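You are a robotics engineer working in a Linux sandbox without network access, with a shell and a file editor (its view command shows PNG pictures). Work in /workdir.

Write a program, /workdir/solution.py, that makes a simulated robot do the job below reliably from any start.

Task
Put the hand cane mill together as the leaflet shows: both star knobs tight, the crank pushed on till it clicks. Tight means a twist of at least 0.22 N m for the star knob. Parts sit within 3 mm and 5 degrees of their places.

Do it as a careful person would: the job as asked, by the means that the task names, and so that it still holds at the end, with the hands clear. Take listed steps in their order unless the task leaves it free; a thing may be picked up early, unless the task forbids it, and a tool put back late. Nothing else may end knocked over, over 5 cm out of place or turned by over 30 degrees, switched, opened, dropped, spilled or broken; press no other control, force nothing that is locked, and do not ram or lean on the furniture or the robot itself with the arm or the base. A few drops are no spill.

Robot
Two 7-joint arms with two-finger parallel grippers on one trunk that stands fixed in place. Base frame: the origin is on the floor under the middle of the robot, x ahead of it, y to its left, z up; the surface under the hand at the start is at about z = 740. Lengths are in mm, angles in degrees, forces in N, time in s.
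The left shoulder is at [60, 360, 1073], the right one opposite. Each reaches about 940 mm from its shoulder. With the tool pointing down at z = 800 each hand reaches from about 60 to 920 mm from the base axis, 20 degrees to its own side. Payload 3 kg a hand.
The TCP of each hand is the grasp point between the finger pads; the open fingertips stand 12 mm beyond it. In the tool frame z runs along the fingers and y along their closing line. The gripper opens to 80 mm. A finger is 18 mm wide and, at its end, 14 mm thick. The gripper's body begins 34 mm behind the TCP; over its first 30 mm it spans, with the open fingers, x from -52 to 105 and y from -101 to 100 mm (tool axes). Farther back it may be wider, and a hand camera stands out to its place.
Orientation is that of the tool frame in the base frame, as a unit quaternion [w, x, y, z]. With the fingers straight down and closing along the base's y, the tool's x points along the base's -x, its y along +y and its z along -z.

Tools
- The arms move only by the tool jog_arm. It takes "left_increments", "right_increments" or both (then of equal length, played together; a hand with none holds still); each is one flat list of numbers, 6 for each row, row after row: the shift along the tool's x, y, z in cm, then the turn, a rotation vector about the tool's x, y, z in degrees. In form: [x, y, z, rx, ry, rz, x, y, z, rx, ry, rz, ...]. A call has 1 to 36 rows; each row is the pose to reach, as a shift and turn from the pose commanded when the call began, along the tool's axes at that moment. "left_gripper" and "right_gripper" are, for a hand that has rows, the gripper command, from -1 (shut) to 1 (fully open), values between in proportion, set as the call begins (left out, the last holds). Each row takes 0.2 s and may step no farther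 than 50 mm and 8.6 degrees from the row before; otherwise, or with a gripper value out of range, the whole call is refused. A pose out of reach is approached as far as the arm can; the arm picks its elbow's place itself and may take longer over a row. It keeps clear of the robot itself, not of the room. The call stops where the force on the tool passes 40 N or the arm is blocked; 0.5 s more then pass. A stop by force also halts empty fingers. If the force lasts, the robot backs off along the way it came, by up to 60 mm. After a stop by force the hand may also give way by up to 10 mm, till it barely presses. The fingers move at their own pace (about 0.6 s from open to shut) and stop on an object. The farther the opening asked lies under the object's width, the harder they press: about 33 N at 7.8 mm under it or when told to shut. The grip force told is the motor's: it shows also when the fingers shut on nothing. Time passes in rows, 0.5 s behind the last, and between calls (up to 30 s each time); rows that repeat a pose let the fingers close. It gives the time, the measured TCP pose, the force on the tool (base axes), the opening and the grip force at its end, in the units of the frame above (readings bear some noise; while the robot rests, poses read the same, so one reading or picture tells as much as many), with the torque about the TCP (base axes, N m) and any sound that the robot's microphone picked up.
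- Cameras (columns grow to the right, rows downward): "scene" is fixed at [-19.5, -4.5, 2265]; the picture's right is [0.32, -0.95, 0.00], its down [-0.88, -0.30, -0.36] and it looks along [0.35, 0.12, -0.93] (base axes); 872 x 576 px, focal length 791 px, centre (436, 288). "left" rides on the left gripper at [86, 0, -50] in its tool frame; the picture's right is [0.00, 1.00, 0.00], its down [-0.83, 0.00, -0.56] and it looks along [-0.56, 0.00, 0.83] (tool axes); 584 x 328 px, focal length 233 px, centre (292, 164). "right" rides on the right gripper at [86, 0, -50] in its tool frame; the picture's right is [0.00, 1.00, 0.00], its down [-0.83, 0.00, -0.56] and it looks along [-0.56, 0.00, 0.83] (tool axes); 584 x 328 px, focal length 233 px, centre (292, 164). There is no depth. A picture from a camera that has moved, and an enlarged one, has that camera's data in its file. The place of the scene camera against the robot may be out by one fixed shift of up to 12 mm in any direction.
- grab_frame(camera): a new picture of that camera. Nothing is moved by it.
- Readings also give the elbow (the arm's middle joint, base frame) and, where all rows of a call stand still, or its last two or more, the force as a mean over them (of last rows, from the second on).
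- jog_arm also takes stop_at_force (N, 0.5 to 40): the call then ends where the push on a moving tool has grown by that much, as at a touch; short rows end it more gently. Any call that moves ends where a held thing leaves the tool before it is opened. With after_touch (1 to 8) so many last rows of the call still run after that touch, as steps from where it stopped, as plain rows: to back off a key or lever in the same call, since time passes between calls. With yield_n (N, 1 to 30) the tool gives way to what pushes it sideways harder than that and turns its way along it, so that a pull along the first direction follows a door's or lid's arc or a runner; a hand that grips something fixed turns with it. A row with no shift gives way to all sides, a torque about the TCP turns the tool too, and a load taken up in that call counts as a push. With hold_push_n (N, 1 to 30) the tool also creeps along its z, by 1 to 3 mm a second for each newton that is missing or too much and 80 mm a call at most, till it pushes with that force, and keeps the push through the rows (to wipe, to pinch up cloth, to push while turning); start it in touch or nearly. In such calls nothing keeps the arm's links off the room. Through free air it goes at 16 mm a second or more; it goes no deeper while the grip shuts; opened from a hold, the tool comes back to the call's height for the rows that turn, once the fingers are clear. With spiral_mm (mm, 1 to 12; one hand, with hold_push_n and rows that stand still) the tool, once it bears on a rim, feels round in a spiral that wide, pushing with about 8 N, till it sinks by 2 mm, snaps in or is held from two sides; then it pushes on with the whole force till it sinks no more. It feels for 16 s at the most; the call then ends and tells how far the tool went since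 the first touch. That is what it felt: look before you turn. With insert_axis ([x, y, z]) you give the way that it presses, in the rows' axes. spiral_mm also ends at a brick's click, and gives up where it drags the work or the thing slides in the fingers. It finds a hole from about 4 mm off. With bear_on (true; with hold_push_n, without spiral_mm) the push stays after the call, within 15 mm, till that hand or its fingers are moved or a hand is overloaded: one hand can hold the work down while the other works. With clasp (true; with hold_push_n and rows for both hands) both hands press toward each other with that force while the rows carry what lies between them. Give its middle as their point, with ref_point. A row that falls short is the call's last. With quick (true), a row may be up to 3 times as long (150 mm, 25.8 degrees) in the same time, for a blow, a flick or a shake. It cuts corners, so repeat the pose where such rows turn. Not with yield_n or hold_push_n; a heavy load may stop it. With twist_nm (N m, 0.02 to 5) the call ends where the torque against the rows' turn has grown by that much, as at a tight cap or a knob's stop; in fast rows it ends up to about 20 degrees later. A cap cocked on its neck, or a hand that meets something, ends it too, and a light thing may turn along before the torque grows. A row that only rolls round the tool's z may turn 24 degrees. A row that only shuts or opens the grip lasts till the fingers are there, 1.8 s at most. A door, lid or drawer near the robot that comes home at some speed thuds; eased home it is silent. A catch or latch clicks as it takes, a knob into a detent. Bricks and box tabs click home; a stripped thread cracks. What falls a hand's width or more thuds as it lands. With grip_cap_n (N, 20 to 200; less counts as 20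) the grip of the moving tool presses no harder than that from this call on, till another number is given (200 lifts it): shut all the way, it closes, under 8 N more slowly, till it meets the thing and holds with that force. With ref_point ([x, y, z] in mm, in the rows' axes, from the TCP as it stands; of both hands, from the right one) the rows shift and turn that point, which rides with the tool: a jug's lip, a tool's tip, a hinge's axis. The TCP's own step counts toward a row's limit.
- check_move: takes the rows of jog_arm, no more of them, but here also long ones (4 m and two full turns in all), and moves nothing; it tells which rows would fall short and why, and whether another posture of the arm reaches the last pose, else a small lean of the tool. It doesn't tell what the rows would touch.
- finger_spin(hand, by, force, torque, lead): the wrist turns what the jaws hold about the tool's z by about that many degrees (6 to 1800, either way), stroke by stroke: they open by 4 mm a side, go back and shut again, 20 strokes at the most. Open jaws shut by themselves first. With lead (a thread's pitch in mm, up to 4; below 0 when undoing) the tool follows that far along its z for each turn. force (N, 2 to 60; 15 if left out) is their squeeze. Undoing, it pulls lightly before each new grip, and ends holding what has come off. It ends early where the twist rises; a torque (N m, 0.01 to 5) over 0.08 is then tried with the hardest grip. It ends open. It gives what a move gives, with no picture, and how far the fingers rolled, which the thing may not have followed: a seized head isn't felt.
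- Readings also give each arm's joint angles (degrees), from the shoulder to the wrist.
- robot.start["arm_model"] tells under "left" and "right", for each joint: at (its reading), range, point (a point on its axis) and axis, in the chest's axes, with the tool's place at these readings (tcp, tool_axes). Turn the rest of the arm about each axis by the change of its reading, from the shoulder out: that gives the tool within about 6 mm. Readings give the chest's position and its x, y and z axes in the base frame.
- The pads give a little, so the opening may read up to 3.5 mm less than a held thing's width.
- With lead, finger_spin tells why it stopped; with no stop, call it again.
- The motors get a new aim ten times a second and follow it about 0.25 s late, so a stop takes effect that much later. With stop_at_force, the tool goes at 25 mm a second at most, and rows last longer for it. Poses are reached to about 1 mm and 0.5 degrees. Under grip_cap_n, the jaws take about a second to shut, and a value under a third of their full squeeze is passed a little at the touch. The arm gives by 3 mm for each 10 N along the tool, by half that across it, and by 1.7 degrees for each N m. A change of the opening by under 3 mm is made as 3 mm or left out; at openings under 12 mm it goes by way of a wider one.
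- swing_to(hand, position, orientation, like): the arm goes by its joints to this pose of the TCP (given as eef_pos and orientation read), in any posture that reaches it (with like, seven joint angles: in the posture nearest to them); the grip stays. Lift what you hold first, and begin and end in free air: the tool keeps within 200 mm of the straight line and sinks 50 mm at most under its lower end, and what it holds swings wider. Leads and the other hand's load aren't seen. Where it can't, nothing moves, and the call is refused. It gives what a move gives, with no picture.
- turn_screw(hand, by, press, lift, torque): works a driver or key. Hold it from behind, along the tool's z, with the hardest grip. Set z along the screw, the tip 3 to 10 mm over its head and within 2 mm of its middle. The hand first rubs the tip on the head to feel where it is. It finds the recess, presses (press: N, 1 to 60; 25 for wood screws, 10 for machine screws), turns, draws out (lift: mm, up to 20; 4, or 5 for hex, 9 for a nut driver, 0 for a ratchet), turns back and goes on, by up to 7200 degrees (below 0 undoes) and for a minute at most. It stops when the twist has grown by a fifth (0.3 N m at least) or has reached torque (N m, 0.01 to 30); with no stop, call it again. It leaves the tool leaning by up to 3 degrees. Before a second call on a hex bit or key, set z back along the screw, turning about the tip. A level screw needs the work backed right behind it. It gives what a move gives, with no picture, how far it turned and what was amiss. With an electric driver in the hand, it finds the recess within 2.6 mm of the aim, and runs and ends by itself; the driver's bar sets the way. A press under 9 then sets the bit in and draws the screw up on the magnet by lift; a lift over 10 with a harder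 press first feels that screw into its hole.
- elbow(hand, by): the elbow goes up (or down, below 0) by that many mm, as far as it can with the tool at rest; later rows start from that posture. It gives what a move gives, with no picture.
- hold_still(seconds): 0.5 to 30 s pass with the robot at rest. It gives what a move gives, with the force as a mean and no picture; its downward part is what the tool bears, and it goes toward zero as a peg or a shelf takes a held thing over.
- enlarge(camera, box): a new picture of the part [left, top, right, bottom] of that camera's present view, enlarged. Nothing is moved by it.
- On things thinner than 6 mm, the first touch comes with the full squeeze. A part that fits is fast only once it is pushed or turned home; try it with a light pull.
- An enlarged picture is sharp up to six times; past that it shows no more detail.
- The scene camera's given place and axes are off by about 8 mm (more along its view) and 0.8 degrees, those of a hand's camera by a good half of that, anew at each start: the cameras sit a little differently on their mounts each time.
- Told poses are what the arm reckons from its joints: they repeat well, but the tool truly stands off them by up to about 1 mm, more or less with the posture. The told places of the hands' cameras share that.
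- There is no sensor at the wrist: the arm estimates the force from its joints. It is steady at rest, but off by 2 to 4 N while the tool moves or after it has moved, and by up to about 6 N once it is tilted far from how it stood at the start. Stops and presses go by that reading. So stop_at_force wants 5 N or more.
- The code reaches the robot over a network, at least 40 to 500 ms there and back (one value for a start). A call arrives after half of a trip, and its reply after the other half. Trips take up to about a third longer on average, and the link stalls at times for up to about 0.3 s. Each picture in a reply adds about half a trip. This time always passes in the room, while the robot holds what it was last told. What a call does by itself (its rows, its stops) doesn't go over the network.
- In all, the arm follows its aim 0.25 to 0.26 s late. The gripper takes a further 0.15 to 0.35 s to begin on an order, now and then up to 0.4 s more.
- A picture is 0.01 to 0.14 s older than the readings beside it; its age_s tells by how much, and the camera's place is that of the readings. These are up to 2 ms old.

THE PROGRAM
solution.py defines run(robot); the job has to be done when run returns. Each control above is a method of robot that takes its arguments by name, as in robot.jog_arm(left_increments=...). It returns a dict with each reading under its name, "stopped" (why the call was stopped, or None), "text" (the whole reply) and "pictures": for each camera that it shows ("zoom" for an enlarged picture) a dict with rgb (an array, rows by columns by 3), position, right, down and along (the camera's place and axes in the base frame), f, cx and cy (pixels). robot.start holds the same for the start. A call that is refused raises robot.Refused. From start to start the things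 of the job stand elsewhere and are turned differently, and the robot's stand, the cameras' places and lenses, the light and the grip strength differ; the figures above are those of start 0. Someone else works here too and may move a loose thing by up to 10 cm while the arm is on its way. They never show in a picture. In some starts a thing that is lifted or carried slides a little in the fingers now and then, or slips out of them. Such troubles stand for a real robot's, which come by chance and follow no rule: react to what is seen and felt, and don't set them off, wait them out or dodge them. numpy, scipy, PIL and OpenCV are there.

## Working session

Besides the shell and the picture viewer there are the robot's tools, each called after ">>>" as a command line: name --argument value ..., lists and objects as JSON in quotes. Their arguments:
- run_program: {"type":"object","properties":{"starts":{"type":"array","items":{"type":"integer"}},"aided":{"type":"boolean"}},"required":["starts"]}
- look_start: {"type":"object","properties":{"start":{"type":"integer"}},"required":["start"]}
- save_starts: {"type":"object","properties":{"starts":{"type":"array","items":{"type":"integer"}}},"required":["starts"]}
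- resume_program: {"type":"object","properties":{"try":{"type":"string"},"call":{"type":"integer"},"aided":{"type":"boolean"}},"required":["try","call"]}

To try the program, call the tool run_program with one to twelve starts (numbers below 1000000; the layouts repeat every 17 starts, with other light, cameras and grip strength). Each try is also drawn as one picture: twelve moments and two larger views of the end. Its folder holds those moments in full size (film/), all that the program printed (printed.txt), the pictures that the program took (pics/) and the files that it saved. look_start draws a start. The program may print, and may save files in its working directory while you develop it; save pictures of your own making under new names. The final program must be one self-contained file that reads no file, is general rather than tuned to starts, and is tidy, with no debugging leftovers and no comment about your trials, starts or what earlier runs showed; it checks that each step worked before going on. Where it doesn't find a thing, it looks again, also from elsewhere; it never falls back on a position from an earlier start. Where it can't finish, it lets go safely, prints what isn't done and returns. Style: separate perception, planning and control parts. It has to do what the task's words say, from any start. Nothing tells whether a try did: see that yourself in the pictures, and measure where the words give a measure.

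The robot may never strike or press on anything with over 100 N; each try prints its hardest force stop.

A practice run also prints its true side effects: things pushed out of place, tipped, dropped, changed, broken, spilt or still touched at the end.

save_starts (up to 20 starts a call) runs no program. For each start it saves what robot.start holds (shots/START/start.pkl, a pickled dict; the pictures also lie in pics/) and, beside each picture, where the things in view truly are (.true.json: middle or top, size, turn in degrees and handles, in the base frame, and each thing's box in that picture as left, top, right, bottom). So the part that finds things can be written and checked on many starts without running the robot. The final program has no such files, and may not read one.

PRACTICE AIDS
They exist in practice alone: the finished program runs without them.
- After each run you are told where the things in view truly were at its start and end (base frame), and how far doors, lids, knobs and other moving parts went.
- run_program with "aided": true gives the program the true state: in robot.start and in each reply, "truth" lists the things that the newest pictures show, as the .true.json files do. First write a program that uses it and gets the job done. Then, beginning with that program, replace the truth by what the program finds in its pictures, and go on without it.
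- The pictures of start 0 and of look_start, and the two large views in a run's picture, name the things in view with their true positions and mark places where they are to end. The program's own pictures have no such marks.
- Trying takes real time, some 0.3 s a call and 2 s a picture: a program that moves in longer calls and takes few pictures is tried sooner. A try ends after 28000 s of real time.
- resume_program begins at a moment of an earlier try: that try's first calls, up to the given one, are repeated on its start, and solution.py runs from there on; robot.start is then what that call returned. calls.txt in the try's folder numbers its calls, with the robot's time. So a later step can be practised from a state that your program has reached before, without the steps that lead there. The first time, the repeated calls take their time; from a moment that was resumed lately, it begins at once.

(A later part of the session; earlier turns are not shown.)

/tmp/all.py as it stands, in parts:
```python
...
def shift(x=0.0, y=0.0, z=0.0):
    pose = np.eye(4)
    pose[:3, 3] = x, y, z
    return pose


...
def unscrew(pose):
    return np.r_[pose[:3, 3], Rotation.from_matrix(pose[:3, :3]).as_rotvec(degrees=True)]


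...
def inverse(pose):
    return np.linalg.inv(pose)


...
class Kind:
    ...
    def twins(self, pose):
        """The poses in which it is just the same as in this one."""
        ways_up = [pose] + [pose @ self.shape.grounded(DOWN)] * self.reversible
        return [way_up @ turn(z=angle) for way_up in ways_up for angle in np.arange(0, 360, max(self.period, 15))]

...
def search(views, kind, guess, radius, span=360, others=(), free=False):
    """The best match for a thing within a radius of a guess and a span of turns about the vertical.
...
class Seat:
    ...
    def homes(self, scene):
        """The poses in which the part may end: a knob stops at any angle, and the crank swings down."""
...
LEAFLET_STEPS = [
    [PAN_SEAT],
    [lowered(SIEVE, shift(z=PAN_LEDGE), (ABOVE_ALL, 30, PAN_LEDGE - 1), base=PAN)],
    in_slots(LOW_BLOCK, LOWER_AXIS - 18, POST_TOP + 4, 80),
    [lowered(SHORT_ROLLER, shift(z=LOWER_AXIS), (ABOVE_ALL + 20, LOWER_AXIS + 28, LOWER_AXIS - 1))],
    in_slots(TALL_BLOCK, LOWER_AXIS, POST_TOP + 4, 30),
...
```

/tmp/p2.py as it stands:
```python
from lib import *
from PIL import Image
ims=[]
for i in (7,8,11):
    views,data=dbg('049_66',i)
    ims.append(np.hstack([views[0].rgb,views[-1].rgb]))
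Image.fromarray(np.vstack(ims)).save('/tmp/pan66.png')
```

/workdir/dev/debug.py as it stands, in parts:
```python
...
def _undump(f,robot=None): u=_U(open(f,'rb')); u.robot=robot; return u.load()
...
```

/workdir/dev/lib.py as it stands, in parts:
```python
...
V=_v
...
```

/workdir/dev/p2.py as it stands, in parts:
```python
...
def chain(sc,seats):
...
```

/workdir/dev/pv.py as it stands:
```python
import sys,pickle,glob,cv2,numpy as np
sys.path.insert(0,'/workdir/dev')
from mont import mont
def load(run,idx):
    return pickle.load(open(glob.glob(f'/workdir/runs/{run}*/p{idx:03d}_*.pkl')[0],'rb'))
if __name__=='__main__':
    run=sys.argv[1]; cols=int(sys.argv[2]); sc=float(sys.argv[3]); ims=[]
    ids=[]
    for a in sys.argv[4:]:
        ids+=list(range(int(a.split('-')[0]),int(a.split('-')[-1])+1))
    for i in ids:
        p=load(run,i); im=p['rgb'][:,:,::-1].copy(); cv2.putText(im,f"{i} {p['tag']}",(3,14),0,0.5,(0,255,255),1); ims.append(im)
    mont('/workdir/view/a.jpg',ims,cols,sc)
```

View /workdir/runs/061_start108353/dbg/012.jpg

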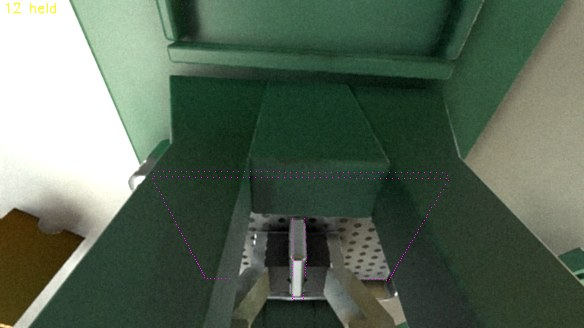

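```bash
cd /workdir && python3 - <<'E'
import glob,re
from collections import Counter
c=Counter()
for f in sorted(glob.glob('runs/04[89]*/log.txt')+glob.glob('runs/0[56]*/log.txt')):
    k=0
    for l in open(f):
        if l.startswith('PLAN'): k=0; seat=' seat ' in l
        if l.startswith('held') and seat:
            k+=1; v=[float(x) for x in re.search(r'\[([^]]*)\]',l)[1].split()]; n=l[5:9]; c[n,k]+=1
            if k>1 and (max(map(abs,v[3:]))>2.5 or max(map(abs,v[:3]))>2): print(f[5:8],f[14:-8],k,l.strip()[5:].replace('truth-est','te'))
print(c['pulp',3],c['juic',3])
E
cat > dev/t.py <<'E'
from p2 import *
from lib import _undump
for d in ((0,0,0),(0,-2.5,-2),(2,2,-2),(0,0,-3.5),(3,0,0),(0,0,4)):
    views,(sc,kind,spot,g,r)=_undump('runs/061_start108353/dbg/013.pkl'); seat=LEAFLET_STEPS[1][0]
    th=sc.things[-1]
    if not any(d): print([V(unscrew(inverse(seat.homes(sc)[0])@t),1) for t in kind.twins(th.pose)])
    th.pose=shift(*d)@seat.homes(sc)[0]; print(d,chain(sc,[seat]))
E
dev/py dev/t.py; cd runs/060_start108353/pics; ls | grep "left.png\|right.png" | sort -n | sed 's/_\(.\).*/\1/' | tr '\n' ' ' | cut -c1-700
```

```text
048 59 2 gear c 0.66 [-0.5 0.0 0.3 0.1 -2.9 -0.1] te [-0.3 -0.1 -0.1] tilt 4 <79>
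048 59 2 gear c 0.64 [-0.3 -0.0 -0.1 -0.2 -3.7 -0.3] te [-0.0 0.4 0.2] tilt 5 <82>
048 59 2 gear c 0.62 [0.2 -0.1 -0.5 0.3 -4.1 -0.3] te [0.3 0.7 0.8] tilt 4 <85>
048 59 2 gear c 0.62 [0.6 -0.1 -0.3 0.1 -4.4 -0.0] te [0.4 0.4 0.7] tilt 4 <88>
048 59 2 gear c 0.60 [-0.3 -0.0 -0.0 -0.1 -2.9 -0.0] te [0.6 -0.2 0.3] tilt 4 <91>
048 59 2 gear c 0.68 [0.6 -0.1 -1.1 0.9 -3.8 -0.0] te [-0.4 0.4 0.5] tilt 4 <99>
048 59 2 gear c 0.61 [0.2 -0.0 0.7 0.1 -3.6 0.1] te [0.4 0.7 0.3] tilt 2 <102>
048 59 2 gear c 0.60 [1.0 0.1 -0.2 -0.7 -4.0 -0.2] te [0.2 0.2 -0.1] tilt 4 <105>
048 59 2 gear c 0.62 [0.7 0.0 -1.0 -0.1 -3.9 -0.2] te [0.7 -0.2 0.2] tilt 4 <108>
048 61 2 juice  0.59 [-2.8 0.0 1.5 0.4 -0.1 1.2] te [-0.3 -1.4 0.8] tilt 1 <6>
048 72 2 juice  0.56 [-1.5 0.0 0.7 1.3 0.4 2.6] te [-1.1 0.4 -0.5] tilt 0 <6>
049 64 2 juice  0.60 [-3.8 -0.3 1.2 0.1 -0.9 0.9] te [-0.8 -1.9 1.9] tilt 0 <7>
049 65 2 long r 0.60 [0.6 0.1 5.6 0.2 -3.3 -0.0] te [0.1 0.8 -0.4] tilt 87 <40>
049 66 2 juice  0.55 [-0.3 -0.1 3.6 -1.7 2.2 2.8] te [-1.1 2.0 -0.8] tilt 3 <6>
049 66 3 juice  0.50 [-0.1 -0.2 -0.1 3.3 -0.0 0.0] te [-1.8 1.3 1.6] tilt 4 <7>
049 66 2 pulp s 0.40 [2.5 0.2 0.7 -0.0 -3.7 1.8] te [0.2 -3.3 -2.3] tilt 6 <15>
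049 66 3 pulp s 0.67 [-2.7 0.2 3.3 -0.2 -1.0 -1.7] te [-0.1 0.1 1.2] tilt 5 <16>
049 66 3 pulp s 0.74 [-3.0 -0.1 1.0 0.2 -0.6 0.1] te [-0.9 -2.3 3.7] tilt 1 <20>
050 66 2 crank 0.54 [-0.0 0.1 -0.8 -0.3 2.8 0.2] te [0.9 -0.3 0.4] tilt 92 <87>
050 76 2 juice  0.54 [-0.9 0.1 3.8 -1.1 0.8 -0.0] te [-0.4 1.7 -0.8] tilt 1 <6>
052 31245 3 crank 0.21 [-0.8 0.0 -1.2 -0.1 7.0 -0.7] te [-2.3 1.8 -21.8] tilt 99 <93>
052 31245 3 crank 0.22 [-2.2 0.0 -0.3 0.0 4.7 -0.1] te [-4.0 0.9 -21.1] tilt 96 <98>
052 31245 3 crank 0.22 [-1.9 0.1 -1.3 -0.0 5.3 -0.3] te [-4.1 1.1 -21.0] tilt 96 <112>
052 31245 3 crank 0.20 [-0.8 0.0 -1.9 -0.1 4.0 0.0] te [-3.0 -0.1 -23.4] tilt 97 <117>
052 31245 3 crank 0.54 [-7.3 0.0 1.4 0.5 3.9 -0.8] te [-0.0 0.8 2.5] tilt 91 <122>
052 31245 3 crank 0.50 [-7.0 0.0 1.2 0.5 3.9 -0.9] te [0.4 0.7 2.4] tilt 90 <127>
052 31245 3 crank 0.53 [-7.1 0.0 1.5 0.4 2.8 -1.1] te [0.4 0.7 2.4] tilt 91 <135>
052 31245 3 crank 0.53 [-5.8 0.0 0.7 0.3 2.5 -0.8] te [0.2 0.4 2.0] tilt 89 <145>
054 3 2 low be 0.66 [-3.7 -0.1 3.1 0.1 11.0 0.3] te [-0.2 -0.2 2.1] tilt 11 <10>
054 31245 2 crank 0.23 [-1.1 -0.0 -0.2 -0.0 4.1 -0.1] te [-4.4 -0.5 -21.4] tilt 94 <111>
055 31245 4 crank 0.31 [-3.0 0.0 -1.8 -0.0 4.0 0.2]  <46>
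055 31245 3 crank 0.43 [-4.1 -0.1 4.8 0.3 0.2 0.9]  <62>
055 31245 4 crank 0.22 [-1.4 0.1 -4.5 -0.0 0.8 -0.3]  <63>
057 87 3 pulp s 0.37 [0.5 -0.1 -2.5 0.0 -2.3 0.0]  <12>
057 93 2 short  0.50 [0.5 0.1 7.2 -0.0 -4.9 -0.1]  <27>
059 101 3 pulp s 0.70 [-0.4 -0.1 -2.1 -0.1 8.3 0.0] te [-0.6 0.6 0.7] tilt 8 <17>
059 99 2 pulp s 0.61 [-0.6 0.0 3.2 0.2 2.4 -0.0] te [0.4 0.2 1.7] tilt 3 <11>
059 99 2 pulp s 0.72 [-2.5 -0.2 2.5 0.2 0.2 -0.0] te [-1.0 -2.2 3.7] tilt 2 <15>
061 108353 3 pulp s 0.48 [0.7 0.2 -2.4 0.0 5.6 0.0] te [-0.8 -1.0 -0.4] tilt 2 <12>
66 63
000l 000r 012l 014l 017l 024r 026r 030r 073l 080l 084l 092l 101l 106l 114l 119l 122l 139l 143l 147l 151l 184r 201r 204r 208r 215l 232l 235l 238l 242l 245l 249l 252l 256l 260l 267r 271r 275r 282l 286l 289l 293l 296l 300l 307r 311r 314r 321l 324l 328l 333l 337l 340l 343l 347l 352l 358r 364r 367r 370r 373r 378r 384l 387l 391l 398r 402r 405r 412l 417l 450r 467l 484l 487l 491l 497r 502r 505r 508r 511r 514r 533r 538r 541r 559r 576l 596r 599r 602r 606r 610r 613r 644r 661l 665l 669l 676l 695r 699r 702r 706r 709r 713r 717r 720r 723r 729l 732l 736l 741l 744l 747l 753r 756r 760r 764r 768r 772r 802r 818l 837r 843r 846r 849r 853r 856r 862l 894r 911l 930r 935r 938r 943r 946r 949r 955l 958l 962l 992r 1010lTraceback (most recent call last):
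  File "/workdir/dev/t.py", line 6, in <module>
    if not any(d): print([V(unscrew(inverse(seat.homes(sc)[0])@t),1) for t in kind.twins(th.pose)])
                                            ~~~~~~~~~~^^^^
  File "/workdir/src/40_steps.py", line 37, in homes
    pose = scene.fitted(self.base).pose @ self.pose
           ~~~~~~~~~~~~^^^^^^^^^^^
  File "/workdir/src/35_scene.py", line 116, in fitted
    return next(thing for thing in self.things if not thing.loose and thing.kind is kind)
StopIteration
```

```bash
cd /workdir && wc -l src/*.py && cat dev/build.sh
```

```text
   231 src/00_head.py
   215 src/10_shapes.py
   257 src/20_view.py
   208 src/30_search.py
   261 src/35_scene.py
   204 src/40_steps.py
   467 src/45_plan.py
   164 src/60_arm.py
   404 src/70_job.py
  2411 total
#!/bin/bash
# build.sh final | build.sh [STOP] [RESUME_PKL] [EXP]
cd /workdir
cat src/*.py > solution.py
if [ "$1" != final ]; then
  cat dev/debug.py >> solution.py
  R=${2:+/workdir/$2}; X=${3:+/workdir/$3}
  echo "_STOP=${1:-99}; _RESUME='$R'; _EXP='$X'" >> solution.py
fi
python3 -c "exec(open('solution.py').read())"
```

```bash
cd /workdir && cat src/70_job.py
```

```text
# =============================================================================
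# Job
# =============================================================================

ATTEMPTS, PATIENCE = 30, 2000.0
TWIST, TIGHT_TWIST = 0.45, 0.3


class Job:
    def __init__(self, robot):
        self.arms = {hand: Arm(robot, hand) for hand in ("left", "right")}
        self.overhead = Camera(robot, "scene") if View(robot.start["pictures"]["scene"]).is_overhead() else None
        self.scene = Scene()
        self.planner = Planner(self.scene, {hand: arm.linkage for hand, arm in self.arms.items()})
        self.filled = {}
        self.fastened = set()
        self.transfer = None

    @property
    def time(self):
        return max(arm.reply["time"] for arm in self.arms.values())

    def arm_solids(self):
        return [solid for arm in self.arms.values() for solid in arm.solids]

    # Getting about

    def travel(self, arm, goal, opening=None):
        for other in self.arms.values():
            if other is not arm:
                self.park(other)
        if arm.is_at(arm.rest, 20, 10):
            arm.swing(arm.linkage.aloft(goal))
        self.carry(arm, goal, opening)
        arm.raise_elbow()

    def carry(self, arm, goal, opening=None):
        carried = [(hand_shape(round(opening or arm.opening)), np.eye(4))]
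        if arm.held:
            carried.append((arm.held.kind.shape, arm.within))
        solids = self.scene.solids(arm.held) + self.scene.strangers
        arm.move(route(arm.linkage, arm.joints, arm.pose, goal, carried, solids), opening=opening)

    def park(self, arm):
        if not arm.is_at(arm.rest, 20, 10):
            self.carry(arm, arm.linkage.aloft(arm.pose))
            arm.swing(arm.rest)

    def park_both(self):
        for arm in self.arms.values():
            self.park(arm)

    # Finding things

    def overviews(self):
        """Cameras with their views of the whole table: the one overhead, if any, then the hands' from high up."""
        if self.overhead:
            self.park_both()
            yield self.overhead, self.overhead.view(self.arm_solids())
        for arm in sorted(self.arms.values(), key=lambda arm: -arm.camera.clarity):
            self.park_both()
            arm.release(80)
            arm.swing(arm.lookout)
            yield arm.camera, arm.look()[0]

    def prepare(self):
        """Finds the frame, gauges the cameras on it and takes stock of the table."""
        if not any(self.scene.find_frame(camera, overview) and all(map(self.calibrate, self.arms.values()))
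                   for camera, overview in self.overviews()):
            raise Setback("the mill's frame is not to be seen")
        self.park_both()
        if self.overhead and not self.overhead.align(self.overhead.view(self.arm_solids()), self.scene.frame):
            self.overhead = None
        for camera, overview in self.overviews():
            if self.scene.take_stock(camera, overview):
                break

    def calibrate(self, arm):
        """Finds the error of a hand's camera by looking at the frame from three sides."""
        frame, views = self.scene.frame, []
        facing = arm.linkage.bearing(frame.pose)[0]
        for angle, opening in ((-80, 70), (0, 40), (80, 16)):
            self.travel(arm, shift(*frame.pose[:3, 3]) @ turn(z=facing + angle) @ shift(-30, 0, 225) @ DOWN, opening)
            views += arm.look()
        correction, pose = calibrate(views, search(views[1:2], FRAME, frame.pose, 40, 6).pose)
        seen = rated(views, FRAME, pose)
        if seen.convinces:
            arm.camera.correction = correction
            arm.camera.clarity = np.clip(arm.camera.clarity * seen.score / SHARP_MATCH, 0.6, 1)
            frame.pose = pose
            arm.camera.balance(views, frame)
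        return seen.convinces

    def walk_round(self, thing):
        """Wide and close views of a hand camera from several sides of where a thing may be, the freest last."""
        arms = sorted(self.arms.values(), key=lambda arm: arm.linkage.bearing(thing.pose)[1] / arm.camera.clarity ** 2)
        arm, poses = max(((arm, self.planner.vantages(arm.hand, thing)) for arm in arms), key=lambda pair: len(pair[1]))
        looks = []
        for pose in reversed(poses):
            with suppress(Setback):
                self.travel(arm, pose, 80)
                looks.append(arm.look(thing.middle, thing.kind.shape.radius + 25))
        return [look[0] for look in looks], [look[-1] for look in looks]

    def examine(self, thing):
        """Works out how a part lies, given about where it is. Tells whether it is there."""
        homes = [seat.homes(self.scene)[0] for seat in self.open_seats() if seat.kind is thing.kind]
        guesses = [thing.pose, *(home for home in homes if apart(home, thing.pose)[0] < 40)]
        _, views = self.walk_round(thing)
        self.scene.forget(thing)
        return bool(views) and self.scene.identify(views, thing.kind, thing.spot, guesses)

    def hunt(self, kind):
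        """Looks for a missing part with the hand cameras: where it was last, at the mill, then all over the table."""
        def supposed(spot):
            return Thing(kind, shift(*spot - kind.patch[0]), doubtful=True)

        likely = [spot[:2] for spot in (self.scene.last_seen.get(kind), self.scene.frame.middle) if spot is not None]
        grid = itertools.product((450, 720), (-450, -150, 150, 450))
        for place in likely + sorted(grid, key=lambda point: np.linalg.norm(point - likely[0])):
            views, _ = self.walk_round(supposed(np.r_[place, TABLE + 20]))
            if views and any(self.examine(supposed(spot)) for spot in self.scene.leads(views, kind, place)):
                return
        self.scene.mirages.clear()
        raise Setback(f"a {kind.name} is nowhere to be seen")

    def verify(self, kind):
        """Examines the doubtful parts of a kind. Tells whether none of that kind is missing then."""
        for thing in self.scene.loose(kind):
            if thing.doubtful and thing in self.scene.things:
                self.examine(thing)
        return not self.scene.missing([kind])

    def account_for(self, kind):
        """Brings the scene up to date, till it is known how all parts of a kind lie."""
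        glance = [(self.overhead, self.overhead.view(self.arm_solids()))] if self.overhead else []
        for camera, overview in itertools.chain(glance, self.overviews()):
            self.scene.refresh(camera, overview)
            if self.verify(kind):
                return
        for _ in self.scene.missing(family_of(kind)):
            if self.scene.missing([kind]):
                self.hunt(kind)

    # Handling parts

    def take(self, arm, transfer):
        """Takes hold of a part; tells whether it lay as the plan took it to."""
        thing, grip, hold = transfer.thing, transfer.grip, transfer.take
        thing.pose = hold.pose
        self.travel(arm, stand_off(hold.pose @ grip.pose, grip), hold.opening)
        views = arm.look(thing.middle, thing.kind.shape.radius + 12)
        seen = self.scene.inspect(views, thing)
        if not (seen.convinces or seen.score > FAIR_MATCH and in_place(seen.pose, [thing.pose])):
            raise Mislaid(thing, "is no longer as it was")
        if seen.kind is not thing.kind or apart(seen.pose, thing.pose)[1] > 45:
            self.examine(thing)
            return False
        thing.pose = hold.pose = seen.pose
        tool = thing.pose @ grip.pose
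        for other in self.scene.things:
            if other.loose and other is not thing and room(hand_shape(hold.opening), tool, [other.solid], 12) < 12:
                self.scene.touch_up(views[:1], other)
        if np.isinf(crowding(hold.opening, tool, grip, self.scene.solids(thing)) + self.planner.strain(arm.hand, tool)):
            return False
        if not (arm.feel([stand_off(tool, grip), tool]) < 2 and arm.grasp(thing, grip)):
            arm.release(hold.opening)
            raise Mislaid(thing, "was not where the fingers reached for it")
        return True

    def sight(self, arm):
        """Measures how the held part sits in the fingers. Gives the views, or none if they don't show it."""
        thing = arm.held
        views = arm.look(thing.middle, thing.kind.shape.radius + 8)
        seen = held_pose(views, thing, arm.pose, arm.opening, self.scene.solids(thing))
        if seen.score < FAIR_MATCH:
            return []
        thing.pose, arm.within = seen.pose, inverse(arm.pose) @ seen.pose
        return views

    def put_down(self, arm, grip, hold):
        thing, tool = arm.held, hold.pose @ grip.pose
        self.travel(arm, shift(z=45) @ tool)
        seen = self.sight(arm) and grip.play < ROUGH
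        if seen and workable(true := hold.pose @ inverse(arm.within), hold.opening):
            tool = true
        arm.feel([shift(z=30) @ tool, shift(z=-1) @ tool], 3)
        arm.release(hold.opening)
        thing.doubtful = not seen or hold.pose[2, 2] < 0.999 or not in_place(thing.pose, [hold.pose])
        thing.pose = hold.pose
        arm.move([stand_off(tool, grip)], 20)

    def guide(self, arm, start, end):
        """Moves the held part straight from one pose to another, feeling for the way where it catches."""
        axis = unit((end - start)[:3, 3])
        arm.aim(start, axis)
        for radius in (3, 5, None):
            left = arm.slide(end[:3, 3], axis, 5 if apart(start, end)[0] > 30 else 2.5)
            if left < (3 + PITCH if arm.held.kind is KNOB else 3):
                return
            if radius:
                arm.spiral(axis, radius)
        raise Setback(f"the {arm.held.kind.name} stuck {left:.0f} mm short of where it was to go")

    def bring_home(self, arm, transfer, way_out):
        """Takes the held part from station to station into its seat, and notes the way out."""
        base, seat, thing = self.scene.fitted(transfer.seat.base), transfer.seat, transfer.thing
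        place = inverse(base.pose) @ transfer.leave.pose
        arm.lift()
        self.travel(arm, base.pose @ shift(*seat.stations[0]) @ place @ inverse(arm.within))
        for here, there in zip(seat.stations, seat.stations[1:]):
            way_out.insert(0, arm.pose)
            views = self.sight(arm)
            tool, solids = transfer.leave.pose @ inverse(arm.within), self.scene.solids(thing)
            if not views or np.isinf(release_height(seat, tool, transfer.leave.opening, solids, gap=-0.5)):
                raise Setback(f"the {thing.kind.name} does not sit in the fingers as it should")
            if there is seat.stations[-1] and seat.slide:
                there = (*there[:2], min(release_height(seat, tool, transfer.leave.opening, solids), seat.slide) or -1)
            origin = self.scene.remeasure(views, base)
            self.guide(arm, origin @ shift(*here) @ place, origin @ shift(*there) @ place)

    def withdraw(self, arm):
        """Lets go of a part in the mill and takes the hand back out."""
        arm.release(self.transfer.leave.opening)
        rise = max(TABLE + ABOVE_ALL + 25 - arm.pose[2, 3], 40)
        arm.move([arm.pose @ shift(z=-5), arm.pose @ shift(z=-rise)], 15)

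    def wiggle(self, arm, home):
        """Moves the held pan or sieve round its play about a pose, and sets it down there.
        That takes the pan off a lug on which it may rest, and the sieve nudges the pan along with it."""
        corners = [home @ shift(1.8 * x, 1.5 * y, 1) for x, y in ((1, 1), (-1, 1), (-1, -1), (1, -1))]
        arm.feel([corner @ inverse(arm.within) for corner in corners for _ in range(3)], force=12)
        arm.aim(home @ shift(z=1), home[:3, 2])
        arm.slide(apply(home, (0, 0, -0.5)), -home[:3, 2], 2)

    def centre(self, arm):
        """Sets the held pan or sieve down in the middle of the frame."""
        middle = self.scene.remeasure(self.sight(arm) or arm.look(), self.scene.frame) @ PAN_SEAT.pose
        if arm.held.kind is SIEVE:
            self.scene.fitted(PAN).pose = middle
            middle = middle @ self.transfer.seat.pose
        self.wiggle(arm, min(arm.held.kind.twins(middle), key=lambda twin: apart(twin, arm.held.pose)[1]))

    def true_up(self, arm, release_pose):
        """Takes hold of the sieve again and shifts the pan with it, if they are seen to be off the middle."""
        sieve = self.transfer.thing
        error = self.scene.pan_error(arm.look(sieve.middle, SIEVE.shape.radius + 8))
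        if np.linalg.norm(error) > 1.5:
            goal = shift(*-error) @ release_pose
            way_in = [at_height(goal, arm.pose[2, 3]), shift(z=30) @ goal, shift(z=20) @ release_pose, release_pose]
            if arm.feel(way_in) < 2 and arm.grasp(sieve, self.transfer.grip):
                self.wiggle(arm, goal @ arm.within)
            self.withdraw(arm)

    def screw_on(self, arm):
        """Spins the held knob down its stud till it is tight."""
        knob = arm.held
        stopped = next(filter(None, (arm.spin(TWIST) for _ in range(5))), "")
        slip = re.search(r"at about ([\d.]+) N m", stopped)
        if not (float(slip[1]) >= TIGHT_TWIST if slip else "torque" in stopped):
            raise Mislaid(knob, "did not come tight")

    def tuck_in(self, arm):
        """Dips one corner of the held cover into its pocket, slides it against the rim and stands the cover up."""
        for side in SIDES * 2:
            views = self.sight(arm)
            if not views:
                break
            home = self.scene.remeasure(views, self.scene.frame) @ self.transfer.seat.pose
            arm.feel([pose @ inverse(arm.within) for pose in tucking(home, side) for _ in range(2)], 2.5, 12)
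            if arm.way_left(home[:3, 3], -home[:3, 2]) < 2.2:
                return
            arm.feel([shift(z=12) @ arm.pose])
        raise Setback("the gear cover did not go into its pocket")

    def push_on(self, arm):
        """Pushes the held crank on till it snaps, then draws the roller back to the middle of its play."""
        home = self.transfer.leave.pose
        axis = home[:3, 1]
        for stride, force in ((1.5, 30), (0.6, 35)):
            arm.slide(home[:3, 3] + 28 * axis, axis, stride, force)
            if arm.heard("snap", "click"):
                arm.feel([shift(*-length * axis) @ arm.pose for length in (2, 2, 3.5, 3.5, 3.5)], force=12)
                if not arm.heard("pop"):
                    return
        raise Setback("the crank did not click")

    def insert(self, arm, transfer):
        """Fits the held part. A knob that already sits on its stud is only turned."""
        seat, thing, way_out = transfer.seat, transfer.thing, []
        finish = {PAN: self.centre, SIEVE: self.centre, KNOB: self.screw_on, COVER: self.tuck_in, CRANK: self.push_on}
        try:
            if thing.kind is not KNOB or np.linalg.norm((thing.pose - transfer.leave.pose)[:2, 3]) > 3:
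                self.bring_home(arm, transfer, way_out)
            if thing.kind in finish:
                finish[thing.kind](arm)
                self.fastened.add(seat)
        except Setback:
            if arm.held and way_out:
                arm.feel(way_out, force=25)
            raise
        release_pose = arm.pose
        thing.pose, thing.doubtful = seat.homes(self.scene)[0], True
        self.withdraw(arm)
        if thing.kind is SIEVE:
            self.true_up(arm, release_pose)
        self.check(arm, seat, thing)

    def check(self, arm, seat, thing):
        """Looks whether a part is in its seat, if need be from other sides."""
        for pose in [None, *self.planner.vantages(arm.hand, thing)]:
            if pose is not None:
                self.travel(arm, pose, 80)
            views = arm.look(thing.middle, thing.kind.shape.radius + 8)
            if self.scene.confirm(views, thing, seat.homes(self.scene)):
                return self.fill(seat, thing)
        raise Mislaid(thing, "is not to be seen in its place")

    def fill(self, seat, thing):
        thing.loose, self.filled[seat] = False, thing
        if thing.kind not in (PAN, KNOB, CRANK):
            thing.pose = seat.homes(self.scene)[0]

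    # The steps

    def open_seats(self):
        """The empty seats of the first step that is not done."""
        return next(filter(None, ([seat for seat in step if seat not in self.filled] for step in LEAFLET_STEPS)), [])

    def advance(self, seats):
        """Does the next thing towards filling some seats."""
        kind = seats[0].kind
        self.account_for(kind)
        for seat, thing in itertools.product(seats, self.scene.loose(kind)):
            if any(in_place(twin, seat.homes(self.scene)) for twin in kind.twins(thing.pose)):
                if seat in self.fastened or kind not in (KNOB, CRANK):
                    return self.fill(seat, thing)
        self.transfer = transfer = self.planner.next_transfer(seats)
        arm = self.arms[transfer.hand]
        if transfer.thing.doubtful:
            self.examine(transfer.thing)
        elif not self.take(arm, transfer):
            return
        elif transfer.seat:
            self.insert(arm, transfer)
        else:
            arm.lift()
            self.put_down(arm, transfer.grip, transfer.leave)

    def recover(self):
        """Puts down what a hand still holds, and gets the arms out of the way."""
        for arm in self.arms.values():
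            if arm.held:
                self.put_down(arm, self.transfer.grip, self.planner.refuge(self.transfer))
        self.park_both()

    def do_step(self, step):
        setback, deadline = None, self.time + PATIENCE
        for _ in range(ATTEMPTS):
            try:
                if setback:
                    self.recover()
                self.advance(self.open_seats())
                setback = None
            except Setback as latest:
                setback = latest
                if isinstance(setback, Mislaid):
                    self.scene.forget(setback.thing)
            if all(seat in self.filled for seat in step):
                return
            if self.time > deadline:
                break
        raise setback or Setback(f"the {step[0].kind.name} could not be brought to hand")

    def assemble(self):
        self.prepare()
        while step := self.open_seats():
            self.do_step(step)

    def stand_clear(self):
        """Sets down whatever is still held and takes the hands away."""
        try:
            self.recover()
        except Setback:
            for arm in self.arms.values():
                with suppress(Setback):
                    if arm.held:
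                        arm.feel([at_height(arm.pose, TABLE)])
                        arm.release(min(arm.opening + 12, 80))
                    arm.jog([at_height(arm.pose, TABLE + 340)], 15)


def run(robot):
    job = Job(robot)
    try:
        job.assemble()
    except Setback as setback:
        print(f"Stopped: {setback}.")
    finally:
        job.stand_clear()
        undone = [seat.kind.name for step in LEAFLET_STEPS for seat in step if seat not in job.filled]
        print(f"Not fitted: {', '.join(undone)}." if undone else "The mill is put together.")
```

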